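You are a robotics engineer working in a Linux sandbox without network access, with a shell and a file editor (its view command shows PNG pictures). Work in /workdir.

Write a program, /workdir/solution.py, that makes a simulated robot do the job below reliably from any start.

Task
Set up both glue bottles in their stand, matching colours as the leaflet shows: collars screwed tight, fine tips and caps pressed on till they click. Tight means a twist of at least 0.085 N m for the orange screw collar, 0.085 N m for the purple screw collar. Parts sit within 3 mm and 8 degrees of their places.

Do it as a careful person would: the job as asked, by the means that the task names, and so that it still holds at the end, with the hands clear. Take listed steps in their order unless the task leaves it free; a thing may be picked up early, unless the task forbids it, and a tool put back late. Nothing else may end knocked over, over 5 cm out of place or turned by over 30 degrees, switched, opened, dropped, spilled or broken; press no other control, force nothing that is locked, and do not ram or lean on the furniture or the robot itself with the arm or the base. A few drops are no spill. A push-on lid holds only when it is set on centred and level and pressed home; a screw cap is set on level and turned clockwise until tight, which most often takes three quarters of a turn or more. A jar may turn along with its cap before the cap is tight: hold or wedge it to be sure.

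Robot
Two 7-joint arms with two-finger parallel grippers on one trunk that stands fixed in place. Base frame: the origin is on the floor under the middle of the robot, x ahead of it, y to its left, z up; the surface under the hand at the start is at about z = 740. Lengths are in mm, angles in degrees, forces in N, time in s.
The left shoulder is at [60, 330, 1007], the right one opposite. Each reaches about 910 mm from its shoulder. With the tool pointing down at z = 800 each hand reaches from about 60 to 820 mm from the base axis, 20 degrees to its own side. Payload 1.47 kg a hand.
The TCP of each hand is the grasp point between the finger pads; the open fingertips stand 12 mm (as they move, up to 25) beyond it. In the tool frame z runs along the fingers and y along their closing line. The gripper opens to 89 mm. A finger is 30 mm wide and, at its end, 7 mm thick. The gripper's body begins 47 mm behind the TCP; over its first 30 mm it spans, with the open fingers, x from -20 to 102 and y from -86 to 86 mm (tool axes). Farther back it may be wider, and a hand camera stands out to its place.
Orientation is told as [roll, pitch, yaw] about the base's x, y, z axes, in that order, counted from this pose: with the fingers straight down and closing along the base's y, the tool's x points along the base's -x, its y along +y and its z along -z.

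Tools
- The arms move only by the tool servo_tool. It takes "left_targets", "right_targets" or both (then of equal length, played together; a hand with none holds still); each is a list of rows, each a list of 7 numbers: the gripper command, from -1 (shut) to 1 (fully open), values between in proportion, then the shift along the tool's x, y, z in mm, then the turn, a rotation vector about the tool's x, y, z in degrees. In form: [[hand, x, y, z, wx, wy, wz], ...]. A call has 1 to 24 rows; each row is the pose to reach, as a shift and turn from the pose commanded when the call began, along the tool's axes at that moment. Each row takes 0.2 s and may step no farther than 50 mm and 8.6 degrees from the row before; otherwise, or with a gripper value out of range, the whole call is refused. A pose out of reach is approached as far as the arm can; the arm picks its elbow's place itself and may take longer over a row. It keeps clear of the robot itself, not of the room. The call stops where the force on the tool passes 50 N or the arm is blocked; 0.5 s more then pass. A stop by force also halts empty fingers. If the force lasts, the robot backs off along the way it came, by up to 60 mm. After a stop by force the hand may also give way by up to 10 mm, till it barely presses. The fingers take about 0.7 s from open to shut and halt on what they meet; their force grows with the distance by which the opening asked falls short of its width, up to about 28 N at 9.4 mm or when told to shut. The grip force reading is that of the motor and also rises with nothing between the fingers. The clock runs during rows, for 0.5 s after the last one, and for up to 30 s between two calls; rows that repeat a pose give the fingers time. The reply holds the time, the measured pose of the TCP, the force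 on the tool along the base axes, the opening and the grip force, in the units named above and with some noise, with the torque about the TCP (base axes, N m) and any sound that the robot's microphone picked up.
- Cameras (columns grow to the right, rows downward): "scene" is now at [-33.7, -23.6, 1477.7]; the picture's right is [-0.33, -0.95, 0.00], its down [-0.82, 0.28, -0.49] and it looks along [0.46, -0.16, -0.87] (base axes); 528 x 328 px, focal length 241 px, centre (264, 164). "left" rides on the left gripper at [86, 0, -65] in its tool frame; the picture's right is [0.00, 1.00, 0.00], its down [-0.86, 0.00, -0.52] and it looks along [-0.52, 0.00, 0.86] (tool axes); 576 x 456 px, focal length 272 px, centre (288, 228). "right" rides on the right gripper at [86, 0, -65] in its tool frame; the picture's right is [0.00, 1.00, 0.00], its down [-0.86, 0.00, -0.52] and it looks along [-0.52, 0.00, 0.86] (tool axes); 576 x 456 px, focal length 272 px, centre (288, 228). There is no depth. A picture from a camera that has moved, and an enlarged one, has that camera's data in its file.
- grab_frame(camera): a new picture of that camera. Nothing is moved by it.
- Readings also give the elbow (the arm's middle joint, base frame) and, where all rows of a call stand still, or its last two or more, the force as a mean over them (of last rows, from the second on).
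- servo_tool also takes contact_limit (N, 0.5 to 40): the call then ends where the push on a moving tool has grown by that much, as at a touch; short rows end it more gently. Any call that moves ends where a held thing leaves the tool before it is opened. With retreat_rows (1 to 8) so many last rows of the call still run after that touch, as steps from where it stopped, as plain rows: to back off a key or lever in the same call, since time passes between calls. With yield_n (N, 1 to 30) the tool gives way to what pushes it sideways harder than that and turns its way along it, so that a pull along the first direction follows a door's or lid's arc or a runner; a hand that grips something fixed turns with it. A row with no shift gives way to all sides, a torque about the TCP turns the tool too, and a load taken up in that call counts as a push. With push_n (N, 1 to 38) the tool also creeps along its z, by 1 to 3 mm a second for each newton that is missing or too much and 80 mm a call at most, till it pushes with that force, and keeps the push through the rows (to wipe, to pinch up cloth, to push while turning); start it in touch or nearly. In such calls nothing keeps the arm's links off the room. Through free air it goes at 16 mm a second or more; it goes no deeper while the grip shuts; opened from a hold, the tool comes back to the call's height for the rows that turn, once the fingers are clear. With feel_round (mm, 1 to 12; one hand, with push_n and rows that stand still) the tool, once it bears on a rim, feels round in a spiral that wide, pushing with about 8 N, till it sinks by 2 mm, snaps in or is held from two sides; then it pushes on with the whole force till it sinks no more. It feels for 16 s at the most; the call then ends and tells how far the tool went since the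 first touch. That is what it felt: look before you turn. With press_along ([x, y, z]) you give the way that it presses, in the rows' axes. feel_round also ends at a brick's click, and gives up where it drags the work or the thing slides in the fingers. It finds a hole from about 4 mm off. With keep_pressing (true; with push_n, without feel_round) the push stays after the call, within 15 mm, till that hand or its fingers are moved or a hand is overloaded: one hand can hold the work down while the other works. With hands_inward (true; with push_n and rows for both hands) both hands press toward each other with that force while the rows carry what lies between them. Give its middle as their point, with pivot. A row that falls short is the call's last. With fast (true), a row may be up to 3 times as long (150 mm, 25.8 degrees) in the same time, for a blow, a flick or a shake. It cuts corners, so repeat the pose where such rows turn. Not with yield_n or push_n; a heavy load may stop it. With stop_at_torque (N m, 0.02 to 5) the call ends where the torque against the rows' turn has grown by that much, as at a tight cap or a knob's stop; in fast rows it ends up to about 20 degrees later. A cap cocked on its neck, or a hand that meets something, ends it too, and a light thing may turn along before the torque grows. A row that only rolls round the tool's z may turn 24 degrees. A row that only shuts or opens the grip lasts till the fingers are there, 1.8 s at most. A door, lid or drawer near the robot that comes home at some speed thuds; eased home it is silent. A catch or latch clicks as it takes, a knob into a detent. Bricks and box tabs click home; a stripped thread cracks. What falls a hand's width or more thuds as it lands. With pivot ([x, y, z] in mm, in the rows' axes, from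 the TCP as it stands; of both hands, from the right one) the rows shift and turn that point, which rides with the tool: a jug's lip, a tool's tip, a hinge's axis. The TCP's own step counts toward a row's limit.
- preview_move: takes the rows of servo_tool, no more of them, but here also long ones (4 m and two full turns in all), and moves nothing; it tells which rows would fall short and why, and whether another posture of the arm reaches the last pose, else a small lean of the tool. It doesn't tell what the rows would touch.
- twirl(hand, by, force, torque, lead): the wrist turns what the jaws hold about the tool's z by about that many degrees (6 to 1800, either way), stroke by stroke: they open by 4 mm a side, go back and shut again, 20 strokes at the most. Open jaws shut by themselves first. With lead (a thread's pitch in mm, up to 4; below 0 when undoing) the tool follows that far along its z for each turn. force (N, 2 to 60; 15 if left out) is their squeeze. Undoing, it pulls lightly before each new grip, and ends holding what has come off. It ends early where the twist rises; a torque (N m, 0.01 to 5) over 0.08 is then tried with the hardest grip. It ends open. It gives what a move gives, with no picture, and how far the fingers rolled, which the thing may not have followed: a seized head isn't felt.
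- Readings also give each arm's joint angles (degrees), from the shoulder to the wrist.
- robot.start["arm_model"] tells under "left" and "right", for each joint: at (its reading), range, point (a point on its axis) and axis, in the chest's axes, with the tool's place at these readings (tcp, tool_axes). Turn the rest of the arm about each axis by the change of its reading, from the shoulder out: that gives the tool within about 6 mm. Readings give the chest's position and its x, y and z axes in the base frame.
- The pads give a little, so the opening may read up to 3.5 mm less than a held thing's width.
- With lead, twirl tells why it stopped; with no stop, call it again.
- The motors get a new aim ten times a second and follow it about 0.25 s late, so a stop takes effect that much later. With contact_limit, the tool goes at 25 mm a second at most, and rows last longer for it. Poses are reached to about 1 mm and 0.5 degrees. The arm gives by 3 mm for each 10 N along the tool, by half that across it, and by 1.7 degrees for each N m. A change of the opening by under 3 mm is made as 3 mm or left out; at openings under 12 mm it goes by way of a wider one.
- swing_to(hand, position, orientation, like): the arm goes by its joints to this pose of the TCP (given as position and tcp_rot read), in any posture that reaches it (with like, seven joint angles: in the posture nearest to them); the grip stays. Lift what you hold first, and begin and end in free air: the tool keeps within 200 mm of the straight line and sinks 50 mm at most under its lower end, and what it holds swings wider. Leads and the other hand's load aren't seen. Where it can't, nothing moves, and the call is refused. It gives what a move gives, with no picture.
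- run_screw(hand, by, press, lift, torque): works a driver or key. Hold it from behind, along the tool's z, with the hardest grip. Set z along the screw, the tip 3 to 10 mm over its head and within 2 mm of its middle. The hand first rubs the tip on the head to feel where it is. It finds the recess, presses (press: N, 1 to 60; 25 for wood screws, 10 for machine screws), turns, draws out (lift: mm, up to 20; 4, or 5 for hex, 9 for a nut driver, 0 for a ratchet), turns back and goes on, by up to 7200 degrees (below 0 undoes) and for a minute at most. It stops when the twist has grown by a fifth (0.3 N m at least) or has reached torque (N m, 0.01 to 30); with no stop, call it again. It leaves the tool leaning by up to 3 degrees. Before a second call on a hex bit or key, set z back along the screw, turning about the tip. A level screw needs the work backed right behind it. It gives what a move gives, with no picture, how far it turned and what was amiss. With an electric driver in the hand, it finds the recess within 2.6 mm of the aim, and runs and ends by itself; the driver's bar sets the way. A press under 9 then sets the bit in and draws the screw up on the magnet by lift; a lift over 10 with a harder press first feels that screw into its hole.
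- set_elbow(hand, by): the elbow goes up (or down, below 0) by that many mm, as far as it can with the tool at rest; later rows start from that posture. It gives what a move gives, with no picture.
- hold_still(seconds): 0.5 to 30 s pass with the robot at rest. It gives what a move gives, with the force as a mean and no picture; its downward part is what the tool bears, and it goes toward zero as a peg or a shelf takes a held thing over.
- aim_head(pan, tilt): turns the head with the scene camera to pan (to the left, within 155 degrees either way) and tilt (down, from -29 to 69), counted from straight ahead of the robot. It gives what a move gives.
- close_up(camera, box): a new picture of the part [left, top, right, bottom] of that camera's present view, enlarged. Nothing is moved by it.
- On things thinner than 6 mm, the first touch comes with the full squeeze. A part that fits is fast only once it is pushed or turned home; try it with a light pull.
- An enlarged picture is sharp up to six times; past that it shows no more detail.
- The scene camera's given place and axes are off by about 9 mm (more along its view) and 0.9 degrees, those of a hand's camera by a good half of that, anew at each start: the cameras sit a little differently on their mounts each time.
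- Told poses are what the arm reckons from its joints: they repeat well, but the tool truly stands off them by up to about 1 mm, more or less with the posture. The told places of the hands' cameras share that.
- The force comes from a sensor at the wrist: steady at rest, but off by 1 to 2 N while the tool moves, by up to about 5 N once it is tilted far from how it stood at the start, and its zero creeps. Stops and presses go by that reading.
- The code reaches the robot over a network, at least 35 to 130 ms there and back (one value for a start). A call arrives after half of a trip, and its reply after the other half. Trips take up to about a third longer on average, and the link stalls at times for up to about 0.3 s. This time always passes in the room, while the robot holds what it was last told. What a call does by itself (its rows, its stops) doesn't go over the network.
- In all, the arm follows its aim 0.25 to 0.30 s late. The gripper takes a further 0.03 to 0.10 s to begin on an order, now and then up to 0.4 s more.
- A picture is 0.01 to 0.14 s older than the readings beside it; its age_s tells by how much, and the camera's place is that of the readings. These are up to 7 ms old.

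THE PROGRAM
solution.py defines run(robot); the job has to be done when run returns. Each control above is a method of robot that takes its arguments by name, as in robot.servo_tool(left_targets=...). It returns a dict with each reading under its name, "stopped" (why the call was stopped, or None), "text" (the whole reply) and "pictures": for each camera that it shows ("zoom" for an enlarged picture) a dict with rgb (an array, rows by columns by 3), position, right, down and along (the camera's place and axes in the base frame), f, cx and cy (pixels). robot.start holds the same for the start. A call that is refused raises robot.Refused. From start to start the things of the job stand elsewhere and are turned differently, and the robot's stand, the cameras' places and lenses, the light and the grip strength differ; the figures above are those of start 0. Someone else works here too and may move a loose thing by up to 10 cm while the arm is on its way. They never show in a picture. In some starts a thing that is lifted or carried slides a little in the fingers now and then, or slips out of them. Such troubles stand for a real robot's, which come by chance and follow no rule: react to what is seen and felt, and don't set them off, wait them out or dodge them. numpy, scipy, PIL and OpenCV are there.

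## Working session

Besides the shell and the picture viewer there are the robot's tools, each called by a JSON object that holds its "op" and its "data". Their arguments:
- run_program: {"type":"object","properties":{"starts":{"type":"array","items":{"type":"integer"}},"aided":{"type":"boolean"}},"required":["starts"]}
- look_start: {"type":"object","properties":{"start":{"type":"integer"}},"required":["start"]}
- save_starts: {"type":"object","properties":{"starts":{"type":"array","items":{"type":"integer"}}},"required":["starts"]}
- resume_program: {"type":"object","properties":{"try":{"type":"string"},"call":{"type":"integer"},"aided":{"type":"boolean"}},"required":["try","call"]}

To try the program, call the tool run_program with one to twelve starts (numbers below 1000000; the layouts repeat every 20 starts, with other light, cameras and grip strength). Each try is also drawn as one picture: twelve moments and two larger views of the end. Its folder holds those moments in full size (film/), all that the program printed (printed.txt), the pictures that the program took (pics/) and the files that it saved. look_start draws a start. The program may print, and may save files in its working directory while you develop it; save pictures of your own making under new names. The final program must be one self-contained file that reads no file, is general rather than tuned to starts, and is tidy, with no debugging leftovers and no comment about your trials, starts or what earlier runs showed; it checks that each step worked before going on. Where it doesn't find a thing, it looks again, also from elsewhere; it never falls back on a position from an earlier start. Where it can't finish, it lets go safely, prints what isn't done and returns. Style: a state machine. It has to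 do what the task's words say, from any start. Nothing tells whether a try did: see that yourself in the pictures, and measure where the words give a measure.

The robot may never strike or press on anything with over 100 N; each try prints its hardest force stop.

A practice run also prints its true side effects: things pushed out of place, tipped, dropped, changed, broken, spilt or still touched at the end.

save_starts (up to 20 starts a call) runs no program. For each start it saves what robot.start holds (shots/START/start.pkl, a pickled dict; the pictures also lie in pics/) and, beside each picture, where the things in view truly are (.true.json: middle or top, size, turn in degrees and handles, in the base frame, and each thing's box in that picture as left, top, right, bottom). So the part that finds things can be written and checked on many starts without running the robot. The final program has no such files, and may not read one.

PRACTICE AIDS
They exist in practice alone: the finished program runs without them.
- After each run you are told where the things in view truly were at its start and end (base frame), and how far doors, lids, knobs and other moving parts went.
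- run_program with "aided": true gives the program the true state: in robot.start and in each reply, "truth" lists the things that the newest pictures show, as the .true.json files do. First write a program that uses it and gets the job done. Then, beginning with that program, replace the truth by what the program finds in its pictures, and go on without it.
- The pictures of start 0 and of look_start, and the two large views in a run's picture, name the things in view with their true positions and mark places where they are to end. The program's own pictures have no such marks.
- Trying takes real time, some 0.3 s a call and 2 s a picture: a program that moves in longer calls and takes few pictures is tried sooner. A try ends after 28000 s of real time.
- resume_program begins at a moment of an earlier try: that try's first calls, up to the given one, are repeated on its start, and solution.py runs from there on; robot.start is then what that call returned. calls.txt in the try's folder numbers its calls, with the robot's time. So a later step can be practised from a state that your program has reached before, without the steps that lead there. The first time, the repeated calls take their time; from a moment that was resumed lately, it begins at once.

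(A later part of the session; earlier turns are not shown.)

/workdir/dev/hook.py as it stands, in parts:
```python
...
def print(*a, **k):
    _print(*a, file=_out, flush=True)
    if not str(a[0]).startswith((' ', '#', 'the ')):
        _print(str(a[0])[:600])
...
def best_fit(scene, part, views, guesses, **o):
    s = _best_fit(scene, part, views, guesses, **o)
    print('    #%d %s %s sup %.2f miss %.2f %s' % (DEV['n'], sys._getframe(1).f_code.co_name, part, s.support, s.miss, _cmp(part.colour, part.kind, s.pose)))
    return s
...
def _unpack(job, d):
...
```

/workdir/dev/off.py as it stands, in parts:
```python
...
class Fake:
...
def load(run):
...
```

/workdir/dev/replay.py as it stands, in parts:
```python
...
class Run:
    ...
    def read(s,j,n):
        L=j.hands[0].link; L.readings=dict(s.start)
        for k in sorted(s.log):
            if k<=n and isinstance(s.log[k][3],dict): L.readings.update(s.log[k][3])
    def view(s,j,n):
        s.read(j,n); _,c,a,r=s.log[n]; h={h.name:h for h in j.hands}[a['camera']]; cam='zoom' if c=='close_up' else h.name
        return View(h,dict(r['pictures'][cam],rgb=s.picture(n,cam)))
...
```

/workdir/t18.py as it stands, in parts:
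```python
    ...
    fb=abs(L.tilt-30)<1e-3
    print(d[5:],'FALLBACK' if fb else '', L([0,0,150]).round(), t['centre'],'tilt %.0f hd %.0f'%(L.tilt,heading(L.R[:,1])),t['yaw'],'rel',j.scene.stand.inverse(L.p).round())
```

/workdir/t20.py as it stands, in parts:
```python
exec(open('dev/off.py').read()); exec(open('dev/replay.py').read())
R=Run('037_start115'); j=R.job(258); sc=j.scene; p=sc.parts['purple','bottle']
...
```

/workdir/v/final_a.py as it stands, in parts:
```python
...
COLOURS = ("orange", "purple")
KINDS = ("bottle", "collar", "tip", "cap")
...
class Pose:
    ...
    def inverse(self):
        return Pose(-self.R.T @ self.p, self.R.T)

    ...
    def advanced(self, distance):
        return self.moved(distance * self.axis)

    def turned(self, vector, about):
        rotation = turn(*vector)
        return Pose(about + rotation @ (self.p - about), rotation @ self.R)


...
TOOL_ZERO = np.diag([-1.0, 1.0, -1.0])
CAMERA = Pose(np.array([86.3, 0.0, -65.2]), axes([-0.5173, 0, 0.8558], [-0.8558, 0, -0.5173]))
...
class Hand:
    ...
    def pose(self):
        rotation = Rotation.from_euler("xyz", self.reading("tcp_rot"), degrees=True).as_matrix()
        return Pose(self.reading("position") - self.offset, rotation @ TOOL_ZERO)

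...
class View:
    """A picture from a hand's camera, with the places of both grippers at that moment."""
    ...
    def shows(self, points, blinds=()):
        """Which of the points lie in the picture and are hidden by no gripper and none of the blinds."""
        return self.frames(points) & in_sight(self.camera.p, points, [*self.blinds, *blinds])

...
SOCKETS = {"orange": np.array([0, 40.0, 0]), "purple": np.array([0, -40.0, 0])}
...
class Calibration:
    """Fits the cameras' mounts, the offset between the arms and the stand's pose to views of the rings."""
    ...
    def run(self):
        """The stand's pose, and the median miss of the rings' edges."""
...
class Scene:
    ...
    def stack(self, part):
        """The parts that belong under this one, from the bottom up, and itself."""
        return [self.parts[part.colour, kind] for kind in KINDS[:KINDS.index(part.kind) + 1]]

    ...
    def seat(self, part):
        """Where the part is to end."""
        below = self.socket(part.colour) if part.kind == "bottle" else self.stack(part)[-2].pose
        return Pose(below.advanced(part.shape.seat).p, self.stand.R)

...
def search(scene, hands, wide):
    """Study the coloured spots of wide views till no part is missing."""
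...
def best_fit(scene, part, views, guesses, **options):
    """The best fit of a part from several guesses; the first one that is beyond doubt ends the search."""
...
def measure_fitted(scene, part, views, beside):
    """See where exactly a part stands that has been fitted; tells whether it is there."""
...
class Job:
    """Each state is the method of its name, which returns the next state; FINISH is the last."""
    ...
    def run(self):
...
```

View /workdir/v/ends.png

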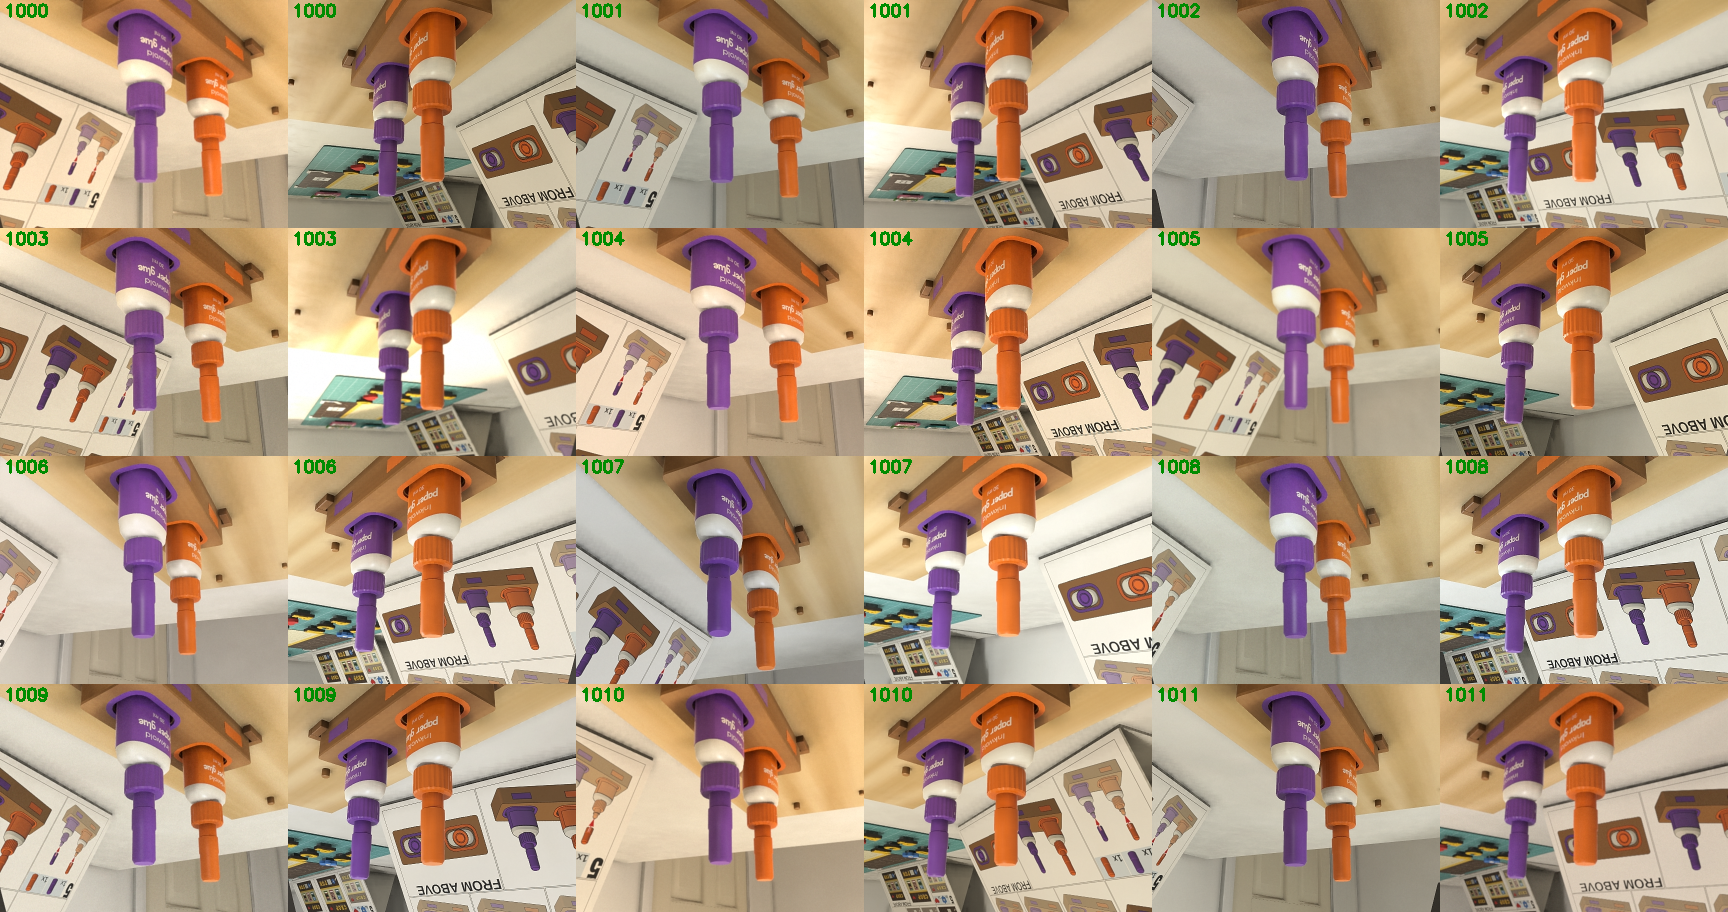

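View /workdir/runs/041_start1006/film.png

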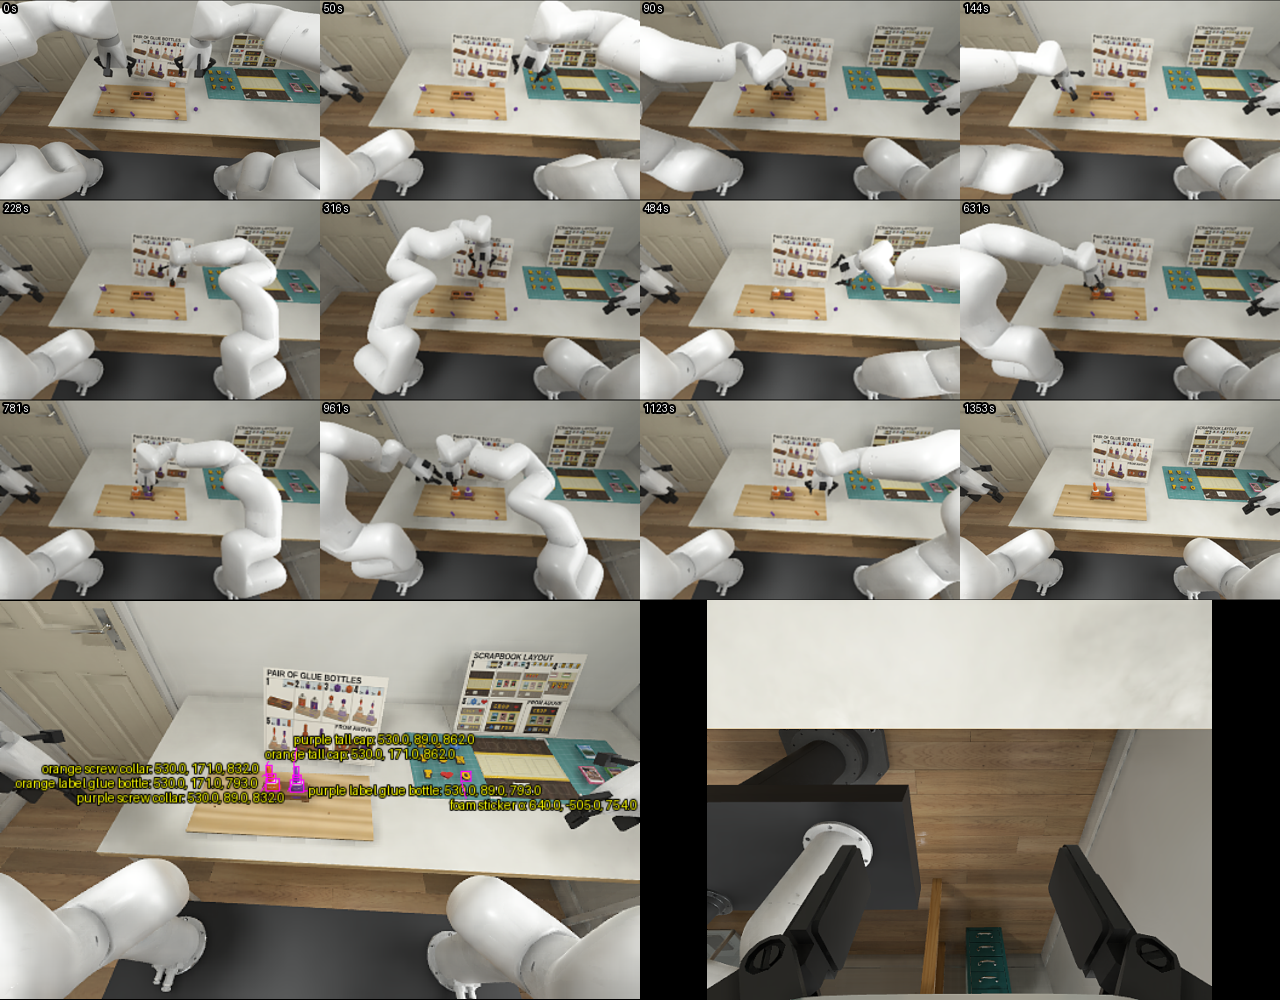

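{"op": "run_program", "data": {"starts": [1012,1013,1014,1015,1016,1017,1018,1019]}}

```text
start 1012: the program ran to its end; ended at 1373 s after 995 calls; force stops 0; side effects: none; picture: runs/042_start1012/film.png
truly, at the start (base frame, mm): orange label glue bottle middle [646.0, 2.0, 778.0], turned 79.0 degrees; purple label glue bottle middle [624.0, 78.0, 787.0], turned 24.0 degrees; orange screw collar middle [509.0, -183.0, 761.0], turned -11.0 degrees; orange fine tip middle [453.0, 258.0, 756.0], turned -49.0 degrees; orange tall cap middle [330.0, -40.0, 747.0], turned -51.0 degrees; purple screw collar middle [406.0, -196.0, 761.0], turned -131.0 degrees; purple fine tip middle [447.0, -208.0, 756.0], turned -35.0 degrees; purple tall cap middle [381.0, 217.0, 756.0], turned 13.0 degrees; glue bottle stand middle [530.0, -20.0, 763.0], turned -90.0 degrees; glue parts board middle [495.0, -20.0, 749.0], turned -90.0 degrees; glue bottle leaflet middle [790.0, 39.0, 873.0], turned -87.0 degrees; foam sticker f middle [640.0, -523.0, 754.0], turned -90.0 degrees; red foam heart middle [637.0, -589.0, 754.0], turned -90.0 degrees; foam sticker p middle [718.0, -523.0, 754.0], turned -90.0 degrees
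truly, at the end (base frame, mm): orange label glue bottle middle [530.0, 20.0, 793.0], turned -89.0 degrees; purple label glue bottle middle [530.0, -60.0, 793.0], turned 90.0 degrees; orange screw collar middle [530.0, 20.0, 832.0], turned -16.0 degrees; orange fine tip middle [530.0, 20.0, 854.0], turned -16.0 degrees; orange tall cap middle [530.0, 20.0, 862.0], turned 53.0 degrees; purple screw collar middle [530.0, -60.0, 832.0], turned -159.0 degrees; purple fine tip middle [530.0, -60.0, 854.0], turned -137.0 degrees; purple tall cap middle [530.0, -60.0, 862.0], turned -14.0 degrees; red foam heart middle [637.0, -589.0, 754.0], turned -90.0 degrees; foam sticker f middle [640.0, -523.0, 754.0], turned -90.0 degrees; foam sticker o middle [640.0, -655.0, 754.0], turned -90.0 degrees
the orange bottle is in its place
the purple bottle is in its place
PICK: the orange collar is not where it was
the orange collar is in its place
the purple collar is in its place
the orange tip is in its place
the purple tip is in its place
the orange cap is in its place
the purple cap is in its place
the orange cap is in its place
both glue bottles are set up

start 1013: the program ran to its end; ended at 1351 s after 890 calls; force stops 0; side effects: none; picture: runs/042_start1013/film.png
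truly, at the start (base frame, mm): orange label glue bottle middle [505.0, -230.0, 787.0], turned -38.0 degrees; purple label glue bottle middle [561.0, -83.0, 778.0], turned -61.0 degrees; orange screw collar middle [399.0, 369.0, 752.0], turned 177.0 degrees; orange tall cap middle [316.0, -96.0, 756.0], turned 104.0 degrees; purple screw collar middle [341.0, -319.0, 752.0], turned -151.0 degrees; purple fine tip middle [400.0, -170.0, 756.0], turned 108.0 degrees; purple tall cap middle [318.0, 288.0, 756.0], turned 26.0 degrees; glue bottle stand middle [430.0, 30.0, 763.0], turned -90.0 degrees; glue parts board middle [395.0, 30.0, 749.0], turned -90.0 degrees; glue bottle leaflet middle [708.0, 41.0, 873.0], turned -93.0 degrees; foam sticker f middle [540.0, -473.0, 754.0], turned -90.0 degrees
truly, at the end (base frame, mm): orange label glue bottle middle [430.0, 69.0, 793.0], turned -89.0 degrees; purple label glue bottle middle [429.0, -10.0, 793.0], turned -89.0 degrees; orange screw collar middle [430.0, 69.0, 832.0], turned 177.0 degrees; orange fine tip middle [430.0, 69.0, 854.0], turned 18.0 degrees; orange tall cap middle [430.0, 69.0, 862.0], turned -15.0 degrees; purple screw collar middle [429.0, -10.0, 832.0], turned -143.0 degrees; purple tall cap middle [319.0, 287.0, 756.0], turned -60.0 degrees; red foam heart middle [537.0, -539.0, 754.0], turned -90.0 degrees; foam sticker o middle [540.0, -605.0, 754.0], turned -90.0 degrees; foam sticker f middle [540.0, -473.0, 754.0], turned -90.0 degrees; foam sticker c middle [618.0, -539.0, 754.0], turned -90.0 degrees; foam sticker n middle [618.0, -605.0, 754.0], turned -90.0 degrees; foam sticker p middle [618.0, -473.0, 754.0], turned -90.0 degrees
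ALIGN: the orange bottle slipped out
the orange bottle is in its place
the purple bottle is in its place
the orange collar is in its place
the purple collar is in its place
the orange tip is in its place
ALIGN: the purple tip slipped out
REGRIP: no grip fits the purple tip where it is
REGRIP: no grip fits the purple tip where it is
REGRIP: no grip fits the purple tip where it is
REGRIP: no grip fits the purple tip where it is
REGRIP: no grip fits the purple tip where it is
REGRIP: no grip fits the purple tip where it is
REGRIP: no grip fits the purple tip where it is
REGRIP: no grip fits the purple tip where it is
REGRIP: no grip fits the purple tip where it is
REGRIP: no grip fits the purple tip where it is
REGRIP: no grip fits the purple tip where it is
REGRIP: no grip fits the purple tip where it is
REGRIP: no grip fits the purple tip where it is
the orange cap is in its place
not done: purple tip, purple cap

start 1014: the program ran to its end; ended at 1416 s after 1008 calls; force stops 0; side effects: none; picture: runs/042_start1014/film.png
truly, at the start (base frame, mm): orange label glue bottle middle [652.0, -135.0, 787.0], turned 18.0 degrees; purple label glue bottle middle [662.0, 125.0, 787.0], turned 154.0 degrees; orange screw collar middle [454.0, 174.0, 761.0], turned 88.0 degrees; orange fine tip middle [560.0, 184.0, 756.0], turned -155.0 degrees; orange tall cap middle [511.0, -222.0, 756.0], turned 78.0 degrees; purple screw collar middle [403.0, -162.0, 756.0], turned -59.0 degrees; purple fine tip middle [398.0, 150.0, 748.0], turned 180.0 degrees; purple tall cap middle [432.0, 72.0, 756.0], turned -154.0 degrees; glue bottle stand middle [580.0, -20.0, 763.0], turned -90.0 degrees; glue parts board middle [545.0, -20.0, 749.0], turned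 -90.0 degrees
truly, at the end (base frame, mm): orange label glue bottle middle [581.0, 20.0, 793.0], turned -89.0 degrees; purple label glue bottle middle [580.0, -60.0, 793.0], turned -92.0 degrees; orange screw collar middle [581.0, 20.0, 832.0], turned 99.0 degrees; orange fine tip middle [581.0, 20.0, 854.0], turned -70.0 degrees; orange tall cap middle [581.0, 20.0, 862.0], turned 17.0 degrees; purple screw collar middle [580.0, -60.0, 832.0], turned -134.0 degrees; purple fine tip middle [580.0, -60.0, 854.0], turned -25.0 degrees; purple tall cap middle [580.0, -60.0, 862.0], turned -16.0 degrees
the orange bottle is in its place
the purple bottle is in its place
the orange collar is in its place
ALIGN: the purple collar does not come into line
the purple collar is in its place
the orange tip is in its place
the purple tip is in its place
the orange cap is in its place
the purple cap is in its place
the orange cap is in its place
both glue bottles are set up

start 1015: the program ran to its end; ended at 1217 s after 863 calls; force stops 0; side effects: none; picture: runs/042_start1015/film.png
truly, at the start (base frame, mm): orange label glue bottle middle [546.0, 145.0, 787.0], turned -23.0 degrees; purple label glue bottle middle [545.0, 211.0, 787.0], turned 108.0 degrees; orange screw collar middle [438.0, 345.0, 761.0], turned -14.0 degrees; orange tall cap middle [251.0, 153.0, 747.0], turned 152.0 degrees; purple screw collar middle [347.0, -22.0, 761.0], turned -161.0 degrees; purple fine tip middle [417.0, -121.0, 756.0], turned -16.0 degrees; purple tall cap middle [371.0, 340.0, 756.0], turned 28.0 degrees; glue bottle stand middle [480.0, 130.0, 763.0], turned -90.0 degrees; glue bottle leaflet middle [718.0, 233.0, 873.0], turned -91.0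 degrees; glue parts board middle [445.0, 130.0, 749.0], turned -90.0 degrees; foam sticker f middle [590.0, -373.0, 754.0], turned -90.0 degrees
truly, at the end (base frame, mm): orange label glue bottle middle [480.0, 170.0, 793.0], turned 92.0 degrees; purple label glue bottle middle [479.0, 90.0, 793.0], turned -93.0 degrees; orange screw collar middle [480.0, 170.0, 832.0], turned -4.0 degrees; orange fine tip middle [480.0, 170.0, 854.0], turned 15.0 degrees; orange tall cap middle [480.0, 170.0, 862.0], turned 8.0 degrees; purple screw collar middle [479.0, 90.0, 832.0], turned -107.0 degrees; purple fine tip middle [479.0, 90.0, 854.0], turned 18.0 degrees; purple tall cap middle [479.0, 90.0, 862.0], turned -13.0 degrees; foam sticker o middle [590.0, -505.0, 754.0], turned -90.0 degrees; red foam heart middle [587.0, -439.0, 754.0], turned -90.0 degrees; foam sticker f middle [590.0, -373.0, 754.0], turned -90.0 degrees
the orange bottle is in its place
the purple bottle is in its place
the orange collar is in its place
the purple collar is in its place
the orange tip is in its place
the purple tip is in its place
the orange cap is in its place
the purple cap is in its place
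the orange cap is in its place
both glue bottles are set up

start 1016: the program ran to its end; ended at 1341 s after 912 calls; force stops 0; side effects: none; picture: runs/042_start1016/film.png
truly, at the start (base frame, mm): orange label glue bottle middle [570.0, -69.0, 787.0], turned -134.0 degrees; purple label glue bottle middle [529.0, 302.0, 787.0], turned -174.0 degrees; orange screw collar middle [440.0, 231.0, 761.0], turned -37.0 degrees; orange fine tip middle [432.0, 288.0, 756.0], turned -23.0 degrees; orange tall cap middle [356.0, -202.0, 756.0], turned 9.0 degrees; purple screw collar middle [301.0, 46.0, 756.0], turned -74.0 degrees; purple fine tip middle [445.0, 188.0, 756.0], turned -129.0 degrees; purple tall cap middle [363.0, 297.0, 756.0], turned -42.0 degrees; glue bottle stand middle [480.0, 30.0, 763.0], turned -90.0 degrees; glue parts board middle [445.0, 30.0, 749.0], turned -90.0 degrees; glue bottle leaflet middle [766.0, -37.0, 873.0], turned -82.0 degrees; foam sticker f middle [590.0, -473.0, 754.0], turned -90.0 degrees
truly, at the end (base frame, mm): orange label glue bottle middle [480.0, 70.0, 793.0], turned 91.0 degrees; purple label glue bottle middle [480.0, -11.0, 793.0], turned -89.0 degrees; orange screw collar middle [480.0, 70.0, 832.0], turned -1.0 degrees; orange fine tip middle [480.0, 70.0, 854.0], turned -20.0 degrees; orange tall cap middle [480.0, 70.0, 862.0], turned -16.0 degrees; purple screw collar middle [480.0, -11.0, 832.0], turned -73.0 degrees; purple fine tip middle [480.0, -11.0, 854.0], turned 106.0 degrees; purple tall cap middle [480.0, -11.0, 862.0], turned -12.0 degrees; red foam heart middle [587.0, -539.0, 754.0], turned -90.0 degrees; foam sticker o middle [590.0, -605.0, 754.0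], turned -90.0 degrees; foam sticker f middle [590.0, -473.0, 754.0], turned -90.0 degrees
the orange bottle is in its place
the purple bottle is in its place
the orange collar is in its place
the purple collar is in its place
the orange tip is in its place
PICK: the purple tip is not where it was
the purple tip is in its place
the orange cap is in its place
the purple cap is in its place
the orange cap is in its place
both glue bottles are set up

start 1017: the program ran to its end; ended at 1230 s after 846 calls; force stops 0; side effects: none; picture: runs/042_start1017/film.png
truly, at the start (base frame, mm): orange label glue bottle middle [658.0, -60.0, 787.0], turned 180.0 degrees; purple label glue bottle middle [650.0, 297.0, 778.0], turned 63.0 degrees; orange screw collar middle [455.0, 114.0, 761.0], turned 178.0 degrees; orange fine tip middle [395.0, -29.0, 745.0], turned 176.0 degrees; orange tall cap middle [424.0, -242.0, 756.0], turned 50.0 degrees; purple screw collar middle [401.0, -131.0, 752.0], turned 70.0 degrees; purple fine tip middle [533.0, 145.0, 756.0], turned 73.0 degrees; purple tall cap middle [461.0, 255.0, 756.0], turned -70.0 degrees; glue bottle stand middle [580.0, -20.0, 763.0], turned -90.0 degrees; glue parts board middle [545.0, -20.0, 749.0], turned -90.0 degrees
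truly, at the end (base frame, mm): orange label glue bottle middle [581.0, 22.0, 793.0], turned 92.0 degrees; purple label glue bottle middle [580.0, -59.0, 793.0], turned 91.0 degrees; orange screw collar middle [581.0, 22.0, 832.0], turned -154.0 degrees; orange fine tip middle [580.0, 22.0, 854.0], turned 138.0 degrees; orange tall cap middle [580.0, 22.0, 862.0], turned 16.0 degrees; purple screw collar middle [580.0, -59.0, 832.0], turned 69.0 degrees; purple fine tip middle [580.0, -59.0, 854.0], turned 17.0 degrees; purple tall cap middle [580.0, -59.0, 862.0], turned 16.0 degrees
the orange bottle is in its place
the purple bottle is in its place
the orange collar is in its place
the purple collar is in its place
the orange tip is in its place
the purple tip is in its place
the orange cap is in its place
the purple cap is in its place
the orange cap is in its place
both glue bottles are set up

start 1018: the program ran to its end; ended at 1356 s after 967 calls; force stops 0; side effects: none; picture: runs/042_start1018/film.png
truly, at the start (base frame, mm): orange label glue bottle middle [594.0, -106.0, 787.0], turned 133.0 degrees; purple label glue bottle middle [600.0, 242.0, 787.0], turned 2.0 degrees; orange screw collar middle [375.0, 39.0, 761.0], turned 86.0 degrees; orange fine tip middle [432.0, 341.0, 747.0], turned -105.0 degrees; orange tall cap middle [404.0, -108.0, 756.0], turned -20.0 degrees; purple screw collar middle [527.0, -145.0, 761.0], turned 172.0 degrees; purple fine tip middle [362.0, 102.0, 749.0], turned 114.0 degrees; purple tall cap middle [439.0, 179.0, 756.0], turned -70.0 degrees; foam sticker f middle [640.0, -473.0, 754.0], turned -90.0 degrees; foam sticker p middle [718.0, -473.0, 754.0], turned -90.0 degrees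; red foam heart middle [637.0, -539.0, 754.0], turned -90.0 degrees; foam sticker r middle [796.0, -473.0, 754.0], turned -90.0 degrees; foam sticker c middle [718.0, -539.0, 754.0], turned -90.0 degrees; glue bottle stand middle [530.0, 30.0, 763.0], turned -90.0 degrees; glue parts board middle [495.0, 30.0, 749.0], turned -90.0 degrees; foam sticker o middle [640.0, -605.0, 754.0], turned -90.0 degrees
truly, at the end (base frame, mm): orange label glue bottle middle [530.0, 71.0, 793.0], turned 90.0 degrees; purple label glue bottle middle [530.0, -10.0, 793.0], turned 91.0 degrees; orange screw collar middle [530.0, 71.0, 832.0], turned -97.0 degrees; orange fine tip middle [530.0, 71.0, 854.0], turned -1.0 degrees; orange tall cap middle [530.0, 71.0, 862.0], turned 15.0 degrees; purple screw collar middle [530.0, -10.0, 832.0], turned 147.0 degrees; purple fine tip middle [530.0, -10.0, 854.0], turned -19.0 degrees; purple tall cap middle [530.0, -10.0, 862.0], turned 12.0 degrees; red foam heart middle [637.0, -539.0, 754.0], turned -90.0 degrees; foam sticker o middle [640.0, -605.0, 754.0], turned -90.0 degrees; foam sticker f middle [640.0, -473.0, 754.0], turned -90.0 degrees
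the orange bottle is in its place
the purple bottle is in its place
START_THREAD: the orange collar does not take the thread
the orange collar is in its place
the purple collar is in its place
the orange tip is in its place
the purple tip is in its place
the orange cap is in its place
the purple cap is in its place
the orange cap is in its place
both glue bottles are set up

start 1019: the program ran to its end; ended at 1331 s after 934 calls; force stops 0; side effects: none; picture: runs/042_start1019/film.png
truly, at the start (base frame, mm): orange label glue bottle middle [509.0, -158.0, 787.0], turned 162.0 degrees; purple label glue bottle middle [506.0, 115.0, 787.0], turned -29.0 degrees; orange screw collar middle [282.0, -20.0, 761.0], turned 29.0 degrees; orange fine tip middle [413.0, 232.0, 756.0], turned -160.0 degrees; orange tall cap middle [213.0, -149.0, 747.0], turned 141.0 degrees; purple screw collar middle [278.0, -135.0, 761.0], turned 66.0 degrees; purple fine tip middle [397.0, -335.0, 747.0], turned 168.0 degrees; purple tall cap middle [411.0, 164.0, 756.0], turned 1.0 degrees; foam sticker f middle [540.0, -523.0, 754.0], turned -90.0 degrees; glue bottle stand middle [430.0, -20.0, 763.0], turned -90.0 degrees; glue parts board middle [395.0, -20.0, 749.0], turned -90.0 degrees; foam sticker p middle [618.0, -523.0, 754.0], turned -90.0 degrees; red foam heart middle [537.0, -589.0, 754.0], turned -90.0 degrees; foam sticker c middle [618.0, -589.0, 754.0], turned -90.0 degrees; glue bottle leaflet middle [674.0, -12.0, 873.0], turned -97.0 degrees; foam sticker r middle [696.0, -523.0, 754.0], turned -90.0 degrees
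truly, at the end (base frame, mm): orange label glue bottle middle [430.0, 20.0, 793.0], turned -89.0 degrees; purple label glue bottle middle [429.0, -61.0, 793.0], turned 92.0 degrees; orange screw collar middle [430.0, 20.0, 832.0], turned 61.0 degrees; orange fine tip middle [430.0, 20.0, 854.0], turned 74.0 degrees; orange tall cap middle [430.0, 20.0, 862.0], turned 134.0 degrees; purple screw collar middle [429.0, -61.0, 832.0], turned 26.0 degrees; purple fine tip middle [429.0, -61.0, 854.0], turned -29.0 degrees; purple tall cap middle [429.0, -61.0, 862.0], turned -15.0 degrees; red foam heart middle [537.0, -589.0, 754.0], turned -90.0 degrees; foam sticker f middle [540.0, -523.0, 754.0], turned -90.0 degrees; foam sticker o middle [540.0, -655.0, 754.0], turned -90.0 degrees; foam sticker c middle [618.0, -589.0, 754.0], turned -90.0 degrees; foam sticker p middle [618.0, -523.0, 754.0], turned -90.0 degrees; foam sticker n middle [618.0, -655.0, 754.0], turned -90.0 degrees
the orange bottle is in its place
the purple bottle is in its place
PICK: the orange collar is not where it was
the orange collar is in its place
the purple collar is in its place
the orange tip is in its place
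the purple tip is in its place
the orange cap is in its place
the purple cap is in its place
the orange cap is in its place
both glue bottles are set up
```

```bash
cd /workdir && cmp solution.py v/final_a.py && cat runs/042_start1013/printed.txt | uniq -c && grep -n "close_up\|stop\|left the" runs/042_start1013/calls.txt | tail -48 | cut -c1-110 | tr '\n' ';' ; echo; ls runs/042_start1013/pics/*.png | xargs -n1 basename | sort -n | tail -48 | tr '\n' ' '
```

```text
      1 ALIGN: the orange bottle slipped out
      1 the orange bottle is in its place
      1 the purple bottle is in its place
      1 the orange collar is in its place
      1 the purple collar is in its place
      1 the orange tip is in its place
      1 ALIGN: the purple tip slipped out
     13 REGRIP: no grip fits the purple tip where it is
      1 the orange cap is in its place
      1 not done: purple tip, purple cap
610:610 908.5 s close_up;611:611 908.6 s close_up;613:613 909.5 s close_up;614:614 909.5 s close_up;639:639 937.5 s close_up;642:642 940.6 s close_up;649:649 951.6 s close_up;652:652 955.6 s close_up;659:659 967.5 s close_up;673:673 984.0 s close_up;674:674 984.0 s close_up;691:691 1007.1 s close_up;694:694 1009.9 s close_up;700:700 1025.1 s close_up;703:703 1028.7 s close_up;709:709 1044.4 s close_up;712:712 1048.0 s close_up;718:718 1063.7 s close_up;721:721 1067.3 s close_up;727:727 1083.4 s close_up;730:730 1086.9 s close_up;736:736 1102.1 s close_up;739:739 1106.5 s close_up;745:745 1122.4 s close_up;748:748 1126.0 s close_up;754:754 1141.1 s close_up;757:757 1144.8 s close_up;763:763 1160.2 s close_up;766:766 1163.7 s close_up;772:772 1178.7 s close_up;775:775 1182.2 s close_up;781:781 1196.5 s close_up;784:784 1199.3 s close_up;790:790 1214.7 s close_up;793:793 1219.1 s close_up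;799:799 1234.9 s close_up;802:802 1237.7 s close_up;808:808 1253.3 s close_up;811:811 1257.5 s close_up;819:819 1270.9 s close_up;830:830 1284.5 s close_up;831:831 1284.5 s close_up;849:849 1308.7 s close_up;850:850 1308.8 s close_up;852:852 1309.6 s close_up;853:853 1309.7 s close_up;884:884 1342.4 s close_up;887:887 1345.5 s close_up;
665_zoom.png 666_zoom.png 668_zoom.png 669_zoom.png 695_zoom.png 698_zoom.png 705_zoom.png 708_zoom.png 715_zoom.png 730_zoom.png 731_zoom.png 748_zoom.png 751_zoom.png 758_zoom.png 761_zoom.png 767_zoom.png 770_zoom.png 776_zoom.png 779_zoom.png 786_zoom.png 789_zoom.png 795_zoom.png 798_zoom.png 804_zoom.png 807_zoom.png 814_zoom.png 817_zoom.png 823_zoom.png 826_zoom.png 832_zoom.png 835_zoom.png 841_zoom.png 844_zoom.png 851_zoom.png 854_zoom.png 860_zoom.png 863_zoom.png 869_zoom.png 872_zoom.png 881_zoom.png 892_zoom.png 893_zoom.png 911_zoom.png 912_zoom.png 914_zoom.png 915_zoom.png 947_zoom.png 950_zoom.png 
```

View /workdir/runs/042_start1013/film.png

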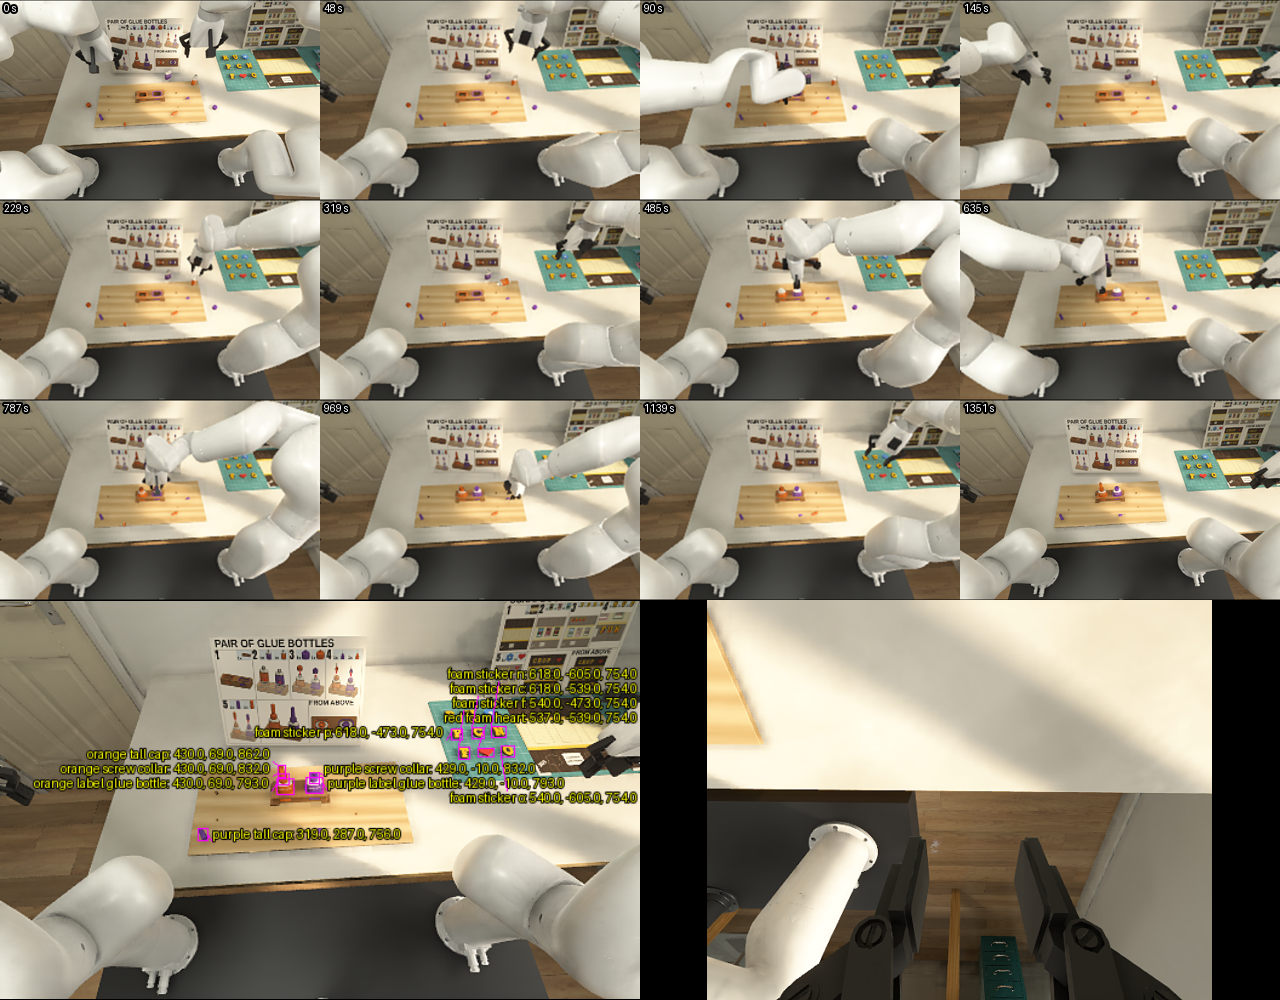

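```bash
cd /workdir && python - <<'E'
import cv2,numpy as np
ims=[]
for n in (730,731,748,751,758,761):
    im=cv2.imread('runs/042_start1013/pics/%d_zoom.png'%n); cv2.putText(im,str(n),(4,16),0,.55,(0,140,0),2); ims.append(cv2.resize(im,(576,456)))
cv2.imwrite('v/a.png',np.vstack([np.hstack(ims[i:i+3]) for i in (0,3)]))
E
sed -n 672,700p runs/042_start1013/calls.txt | cut -c1-120
```

```text
672 983.9 s swing_to
673 984.0 s close_up
674 984.0 s close_up
675 984.8 s servo_tool
676 985.8 s servo_tool
677 988.0 s servo_tool
678 989.2 s servo_tool
679 990.2 s servo_tool
680 991.2 s servo_tool
681 992.8 s swing_to
682 994.4 s swing_to
683 996.1 s swing_to
684 997.7 s swing_to
685 998.7 s servo_tool
686 1000.5 s swing_to
687 1002.2 s swing_to
688 1003.4 s servo_tool
689 1005.3 s swing_to
690 1007.0 s swing_to
691 1007.1 s close_up
692 1008.5 s swing_to
693 1009.8 s swing_to
694 1009.9 s close_up
695 1012.0 s swing_to
696 1013.6 s swing_to
697 1015.3 s swing_to
698 1023.4 s swing_to
699 1025.0 s swing_to
700 1025.1 s close_up
```

View /workdir/v/a.png

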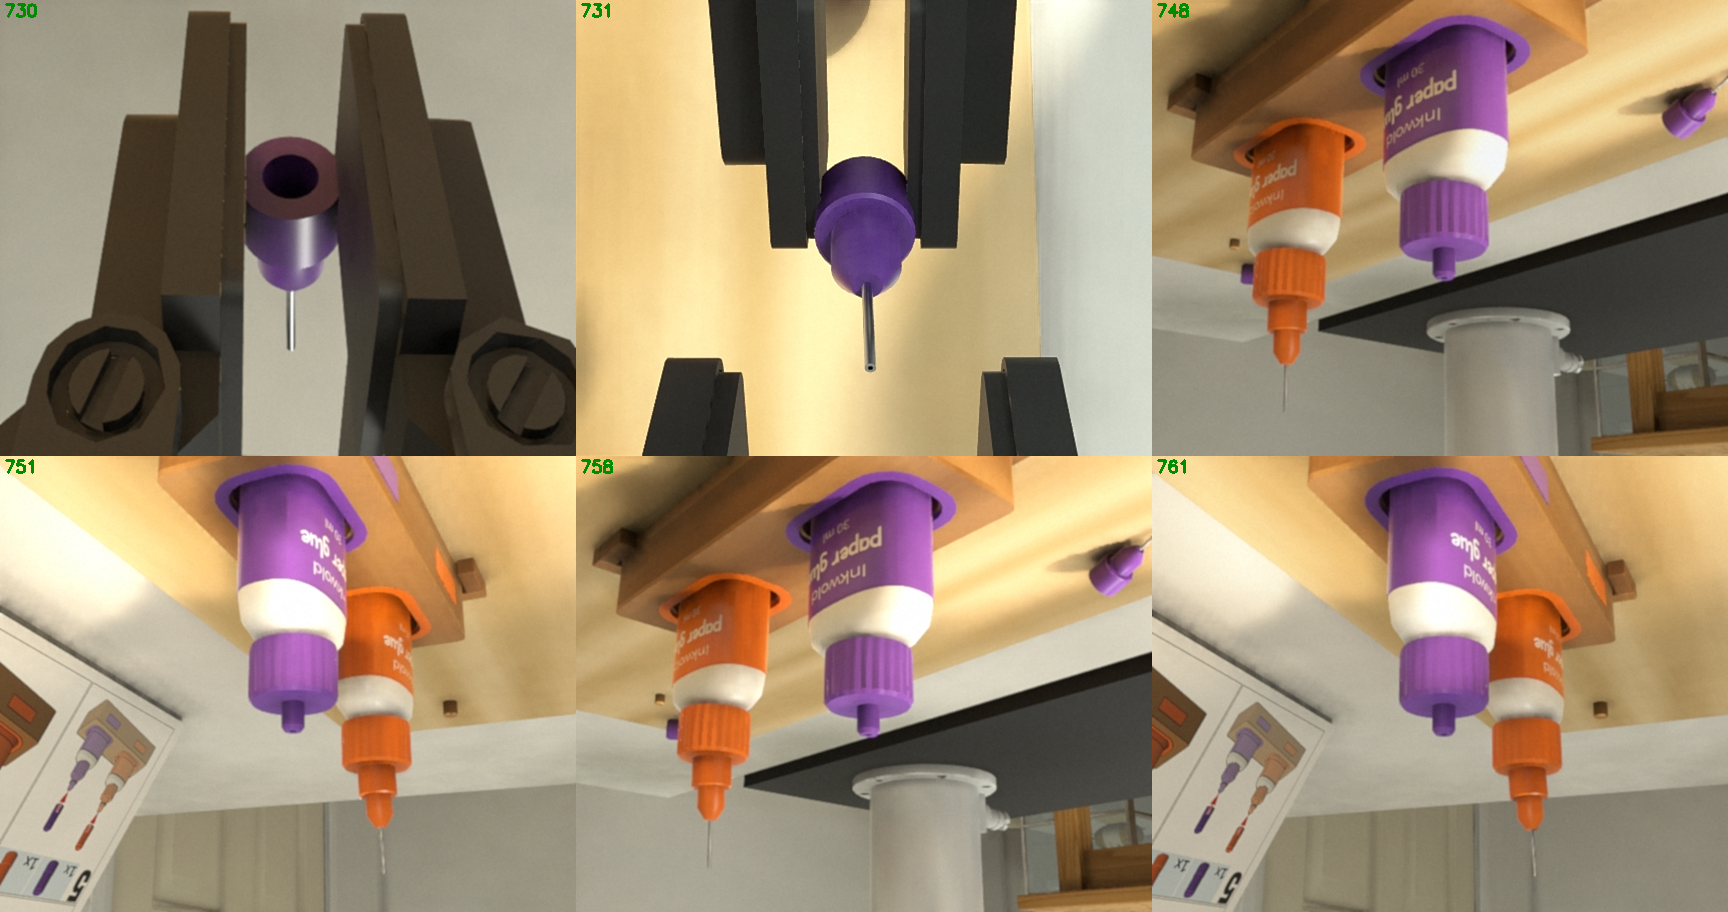

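```bash
cd /workdir && cat > t22.py <<'E'
"""the check's fit on logged views: with the part there, and for the next part, which is not there"""
exec(open('dev/off.py').read()); exec(open('dev/replay.py').read())
def sight(sc,part,views):
    shape=part.shape; part.pose=None; seat=sc.seat(part)
    guesses=[seat.advanced(h).turned(lean,seat.advanced(h).p) for h in np.arange(0,shape.entry+2,4) for lean in((0,0,0),(15,0,0),(-15,0,0),(0,15,0),(0,-15,0))]
    s=best_fit(sc,part,views,guesses,shift=5,tilt=10); return s,seat.inverse(s.pose.p)
out=[]
for name in sys.argv[2:]:
    R=Run(os.path.basename(name))
    for i,(n,st,_) in enumerate(R.states[:-1]):
        if st!='CHECK': continue
        end=R.states[i+1][0]; j=Job(Fake(R.start)); _unpack(j,pickle.loads(R.states[i+1][2])); part=j.part
        if not part.fitted or part.kind not in ('collar','tip'): continue
        views=[R.view(j,k) for k in sorted(R.files) if n<k<=end]
        nxt=j.scene.parts[part.colour,KINDS[KINDS.index(part.kind)+1]]
        s,off=sight(j.scene,nxt,views); print(name[-8:],'absent',nxt,'sup %.2f'%s.support,off,'tilt %.0f'%s.pose.tilt,flush=True)
E
(timeout 560 python t22.py x $(ls -d runs/036_* | head -8) > v/t22a.txt 2>&1 &); timeout 560 python t22.py x $(ls -d runs/037_* | head -8) > v/t22b.txt 2>&1; sleep 15; cat v/t22a.txt v/t22b.txt | sort -k6 -r | head -24; cat v/t22a.txt v/t22b.txt | wc -l
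echo "--- logged checks: support, by whether the part was then found on the stack"; python - <<'E'
import glob,re,collections
d=collections.defaultdict(list)
for f in glob.glob('/workdir/runs/03[3-7]_*/dev.txt'):
    L=[l for l in open(f) if not l.startswith('      ')]
    for a,b in zip(L,L[1:]):
        m=re.search(r'check \w+ (\w+) sup ([\d.]+)',a)
        if m: d[m[1],'placed' if 'in its place' in b else (b.split()+['']*4)[3]].append(float(m[2]))
for k,v in sorted(d.items()): print(k,len(v),min(v),sorted(v)[len(v)//20],max(v))
E
```

```text
start111 absent orange tip sup 0.37 [ 1.31  0.76 -7.43] tilt 5
start110 absent purple tip sup 0.34 [ 1.28 -1.12 -7.47] tilt 16
start114 absent orange tip sup 0.32 [4.03 0.46 1.95] tilt 16
_start80 absent orange tip sup 0.31 [-1.29  2.5  -4.55] tilt 22
_start80 absent purple cap sup 0.29 [-1.26 -5.35 29.54] tilt 2
_start84 absent orange tip sup 0.29 [-0.75 -3.77 -5.53] tilt 15
_start82 absent purple tip sup 0.29 [-0.21  1.3  -8.03] tilt 7
_start83 absent orange tip sup 0.29 [ 5.12 -0.09 -0.8 ] tilt 6
_start81 absent purple tip sup 0.28 [-0.99  0.05 -7.99] tilt 4
start113 absent purple tip sup 0.28 [-0.94  5.14 -3.6 ] tilt 10
start113 absent orange tip sup 0.28 [-0.87  0.57 -5.89] tilt 19
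start108 absent orange tip sup 0.27 [-1.94 -0.13 -3.14] tilt 18
start114 absent orange cap sup 0.27 [-0.69  1.38 -4.21] tilt 19
start102 absent orange tip sup 0.27 [ 1.65  0.86 -5.01] tilt 15
start108 absent orange cap sup 0.27 [ 1.57  0.78 -5.  ] tilt 14
start112 absent purple tip sup 0.27 [ 1.39  4.39 -2.4 ] tilt 7
_start84 absent orange cap sup 0.26 [-0.35  0.07 -4.53] tilt 19
start112 absent orange tip sup 0.26 [ 4.5   0.94 -1.33] tilt 7
_start82 absent orange tip sup 0.26 [ 2.1  -0.31 -4.02] tilt 16
_start81 absent orange tip sup 0.26 [ 1.71  2.61 -5.45] tilt 10
_start83 absent purple tip sup 0.25 [-0.61 -0.78 -7.92] tilt 6
_start80 absent purple tip sup 0.25 [-0.21 -1.87 -7.43] tilt 2
start102 absent purple tip sup 0.25 [ 4.83  0.12 -0.77] tilt 8
start114 absent purple tip sup 0.25 [ 0.31 -1.62 -7.6 ] tilt 3
64
--- logged checks: support, by whether the part was then found on the stack
('bottle', 'FIND') 2 0.21 0.21 0.23
('bottle', 'placed') 47 0.77 0.78 0.9
('cap', 'FIND') 2 0.19 0.19 0.27
('cap', 'SQUARE') 12 0.82 0.82 0.97
('cap', 'placed') 70 0.72 0.8 1.0
('collar', 'placed') 47 0.8 0.82 0.93
('tip', 'FIND') 4 0.23 0.23 0.28
('tip', 'placed') 47 0.81 0.82 1.0
```

```bash
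cd /workdir && cat runs/042_start1013/pics/748_zoom.json | head -c 600; echo; ls runs/042_start1013/pics/*.png | xargs -n1 basename | sort -n | head -28 | tr '\n' ' '; cat > t23.py <<'E'
exec(open('dev/off.py').read()); exec(open('dev/replay.py').read())
D='runs/042_start1013/pics/'
j=Job(Fake(Run('037_start113').start)); sc=j.scene; H={h.name:h for h in j.hands}
def view(f,name):
    m=json.load(open(D+f+'.json')); h=H[name]; parked(h.other)
    cam=Pose(np.array(m['position'],float),np.array([m['right'],m['down'],m['along']],float).T); tool=cam@CAMERA.inverse
    L=h.link.readings; L[name+'_position']=tool.p; L[name+'_tcp_rot']=Rotation.from_matrix(tool.R@TOOL_ZERO).as_euler('xyz',degrees=True)
    return View(h,dict(m,rgb=cv2.imread(D+f+'.png')[...,::-1]))
def parked(h):
    L=h.link.readings; L[h.name+'_position']=[290,560*h.side,1020]; L[h.name+'_tcp_rot']=[0,0,0]
files=[os.path.basename(f)[:-4] for f in sorted(glob.glob(D+'*.png'),key=lambda f:int(os.path.basename(f).split('_')[0]))][3:]
views=[]; name='left'; zooms=0
for f in files[:22]:
    if f.endswith('zoom'): name='left' if zooms<5 else 'right'; zooms+=1
    else: name=f.split('_')[1]
    views.append(view(f,name))
guess=Pose(np.array([430,30,777.]),np.eye(3)); rings=guess(list(SOCKETS.values()))
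sc.stand,miss=Calibration(j.hands,[v for v in views if v.shows(rings).all()],guess).run(); print('calibrated',sc.stand.p,miss)
for c in COLOURS:
    for k in ('bottle','collar'): p=sc.parts[c,k]; p.pose=sc.seat(p); p.fitted=True
p=sc.parts['orange','tip']; p.pose=sc.seat(p); p.fitted=True
part=sc.parts['purple','tip']; shape=part.shape
for a,b in ((748,751),(758,761),(767,770),(776,779)):
    vs=[view('%d_zoom'%n,'right') for n in (a,b)]; part.pose=None
    for each in sc.stack(part)[:-1]: measure_fitted(sc,each,vs,[(shape.paint,sc.seat(part))])
    seat=sc.seat(part)
    g=[seat.advanced(h).turned(l,seat.advanced(h).p) for h in np.arange(0,shape.entry+2,4) for l in((0,0,0),(15,0,0),(-15,0,0),(0,15,0),(0,-15,0))]
    s=best_fit(sc,part,vs,g,shift=5,tilt=10); print(a,b,'support %.2f'%s.support,'off seat',seat.inverse(s.pose.p),'tilt %.1f'%s.pose.tilt)
E
echo; python t23.py
```

```text
{"position": [569.2, -174.1, 907.8], "right": [-0.7659, -0.643, 0.0011], "down": [-0.222, 0.2661, 0.9381], "along": [-0.6034, 0.7182, -0.3466], "f": 814.9, "cx": 261.0, "cy": 220.5, "age_s": 0.04}
000_left.png 000_right.png 000_scene.png 011_left.png 015_left.png 020_left.png 026_left.png 033_right.png 037_right.png 042_right.png 048_right.png 055_zoom.png 057_zoom.png 061_zoom.png 066_zoom.png 068_zoom.png 074_left.png 077_left.png 084_zoom.png 087_zoom.png 090_zoom.png 095_zoom.png 098_zoom.png 104_right.png 106_right.png 112_zoom.png 116_zoom.png 120_zoom.png 
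calibrated [430.74  30.41 777.89] 0.18126154524876575
748 751 support 0.72 off seat [ -0.51  -0.13 -12.84] tilt 0.9
758 761 support 0.67 off seat [ -0.1   -0.48 -12.67] tilt 0.6
767 770 support 0.68 off seat [ -0.04   0.   -12.67] tilt 0.3
776 779 support 0.69 off seat [ -0.15  -0.66 -12.56] tilt 0.8
```

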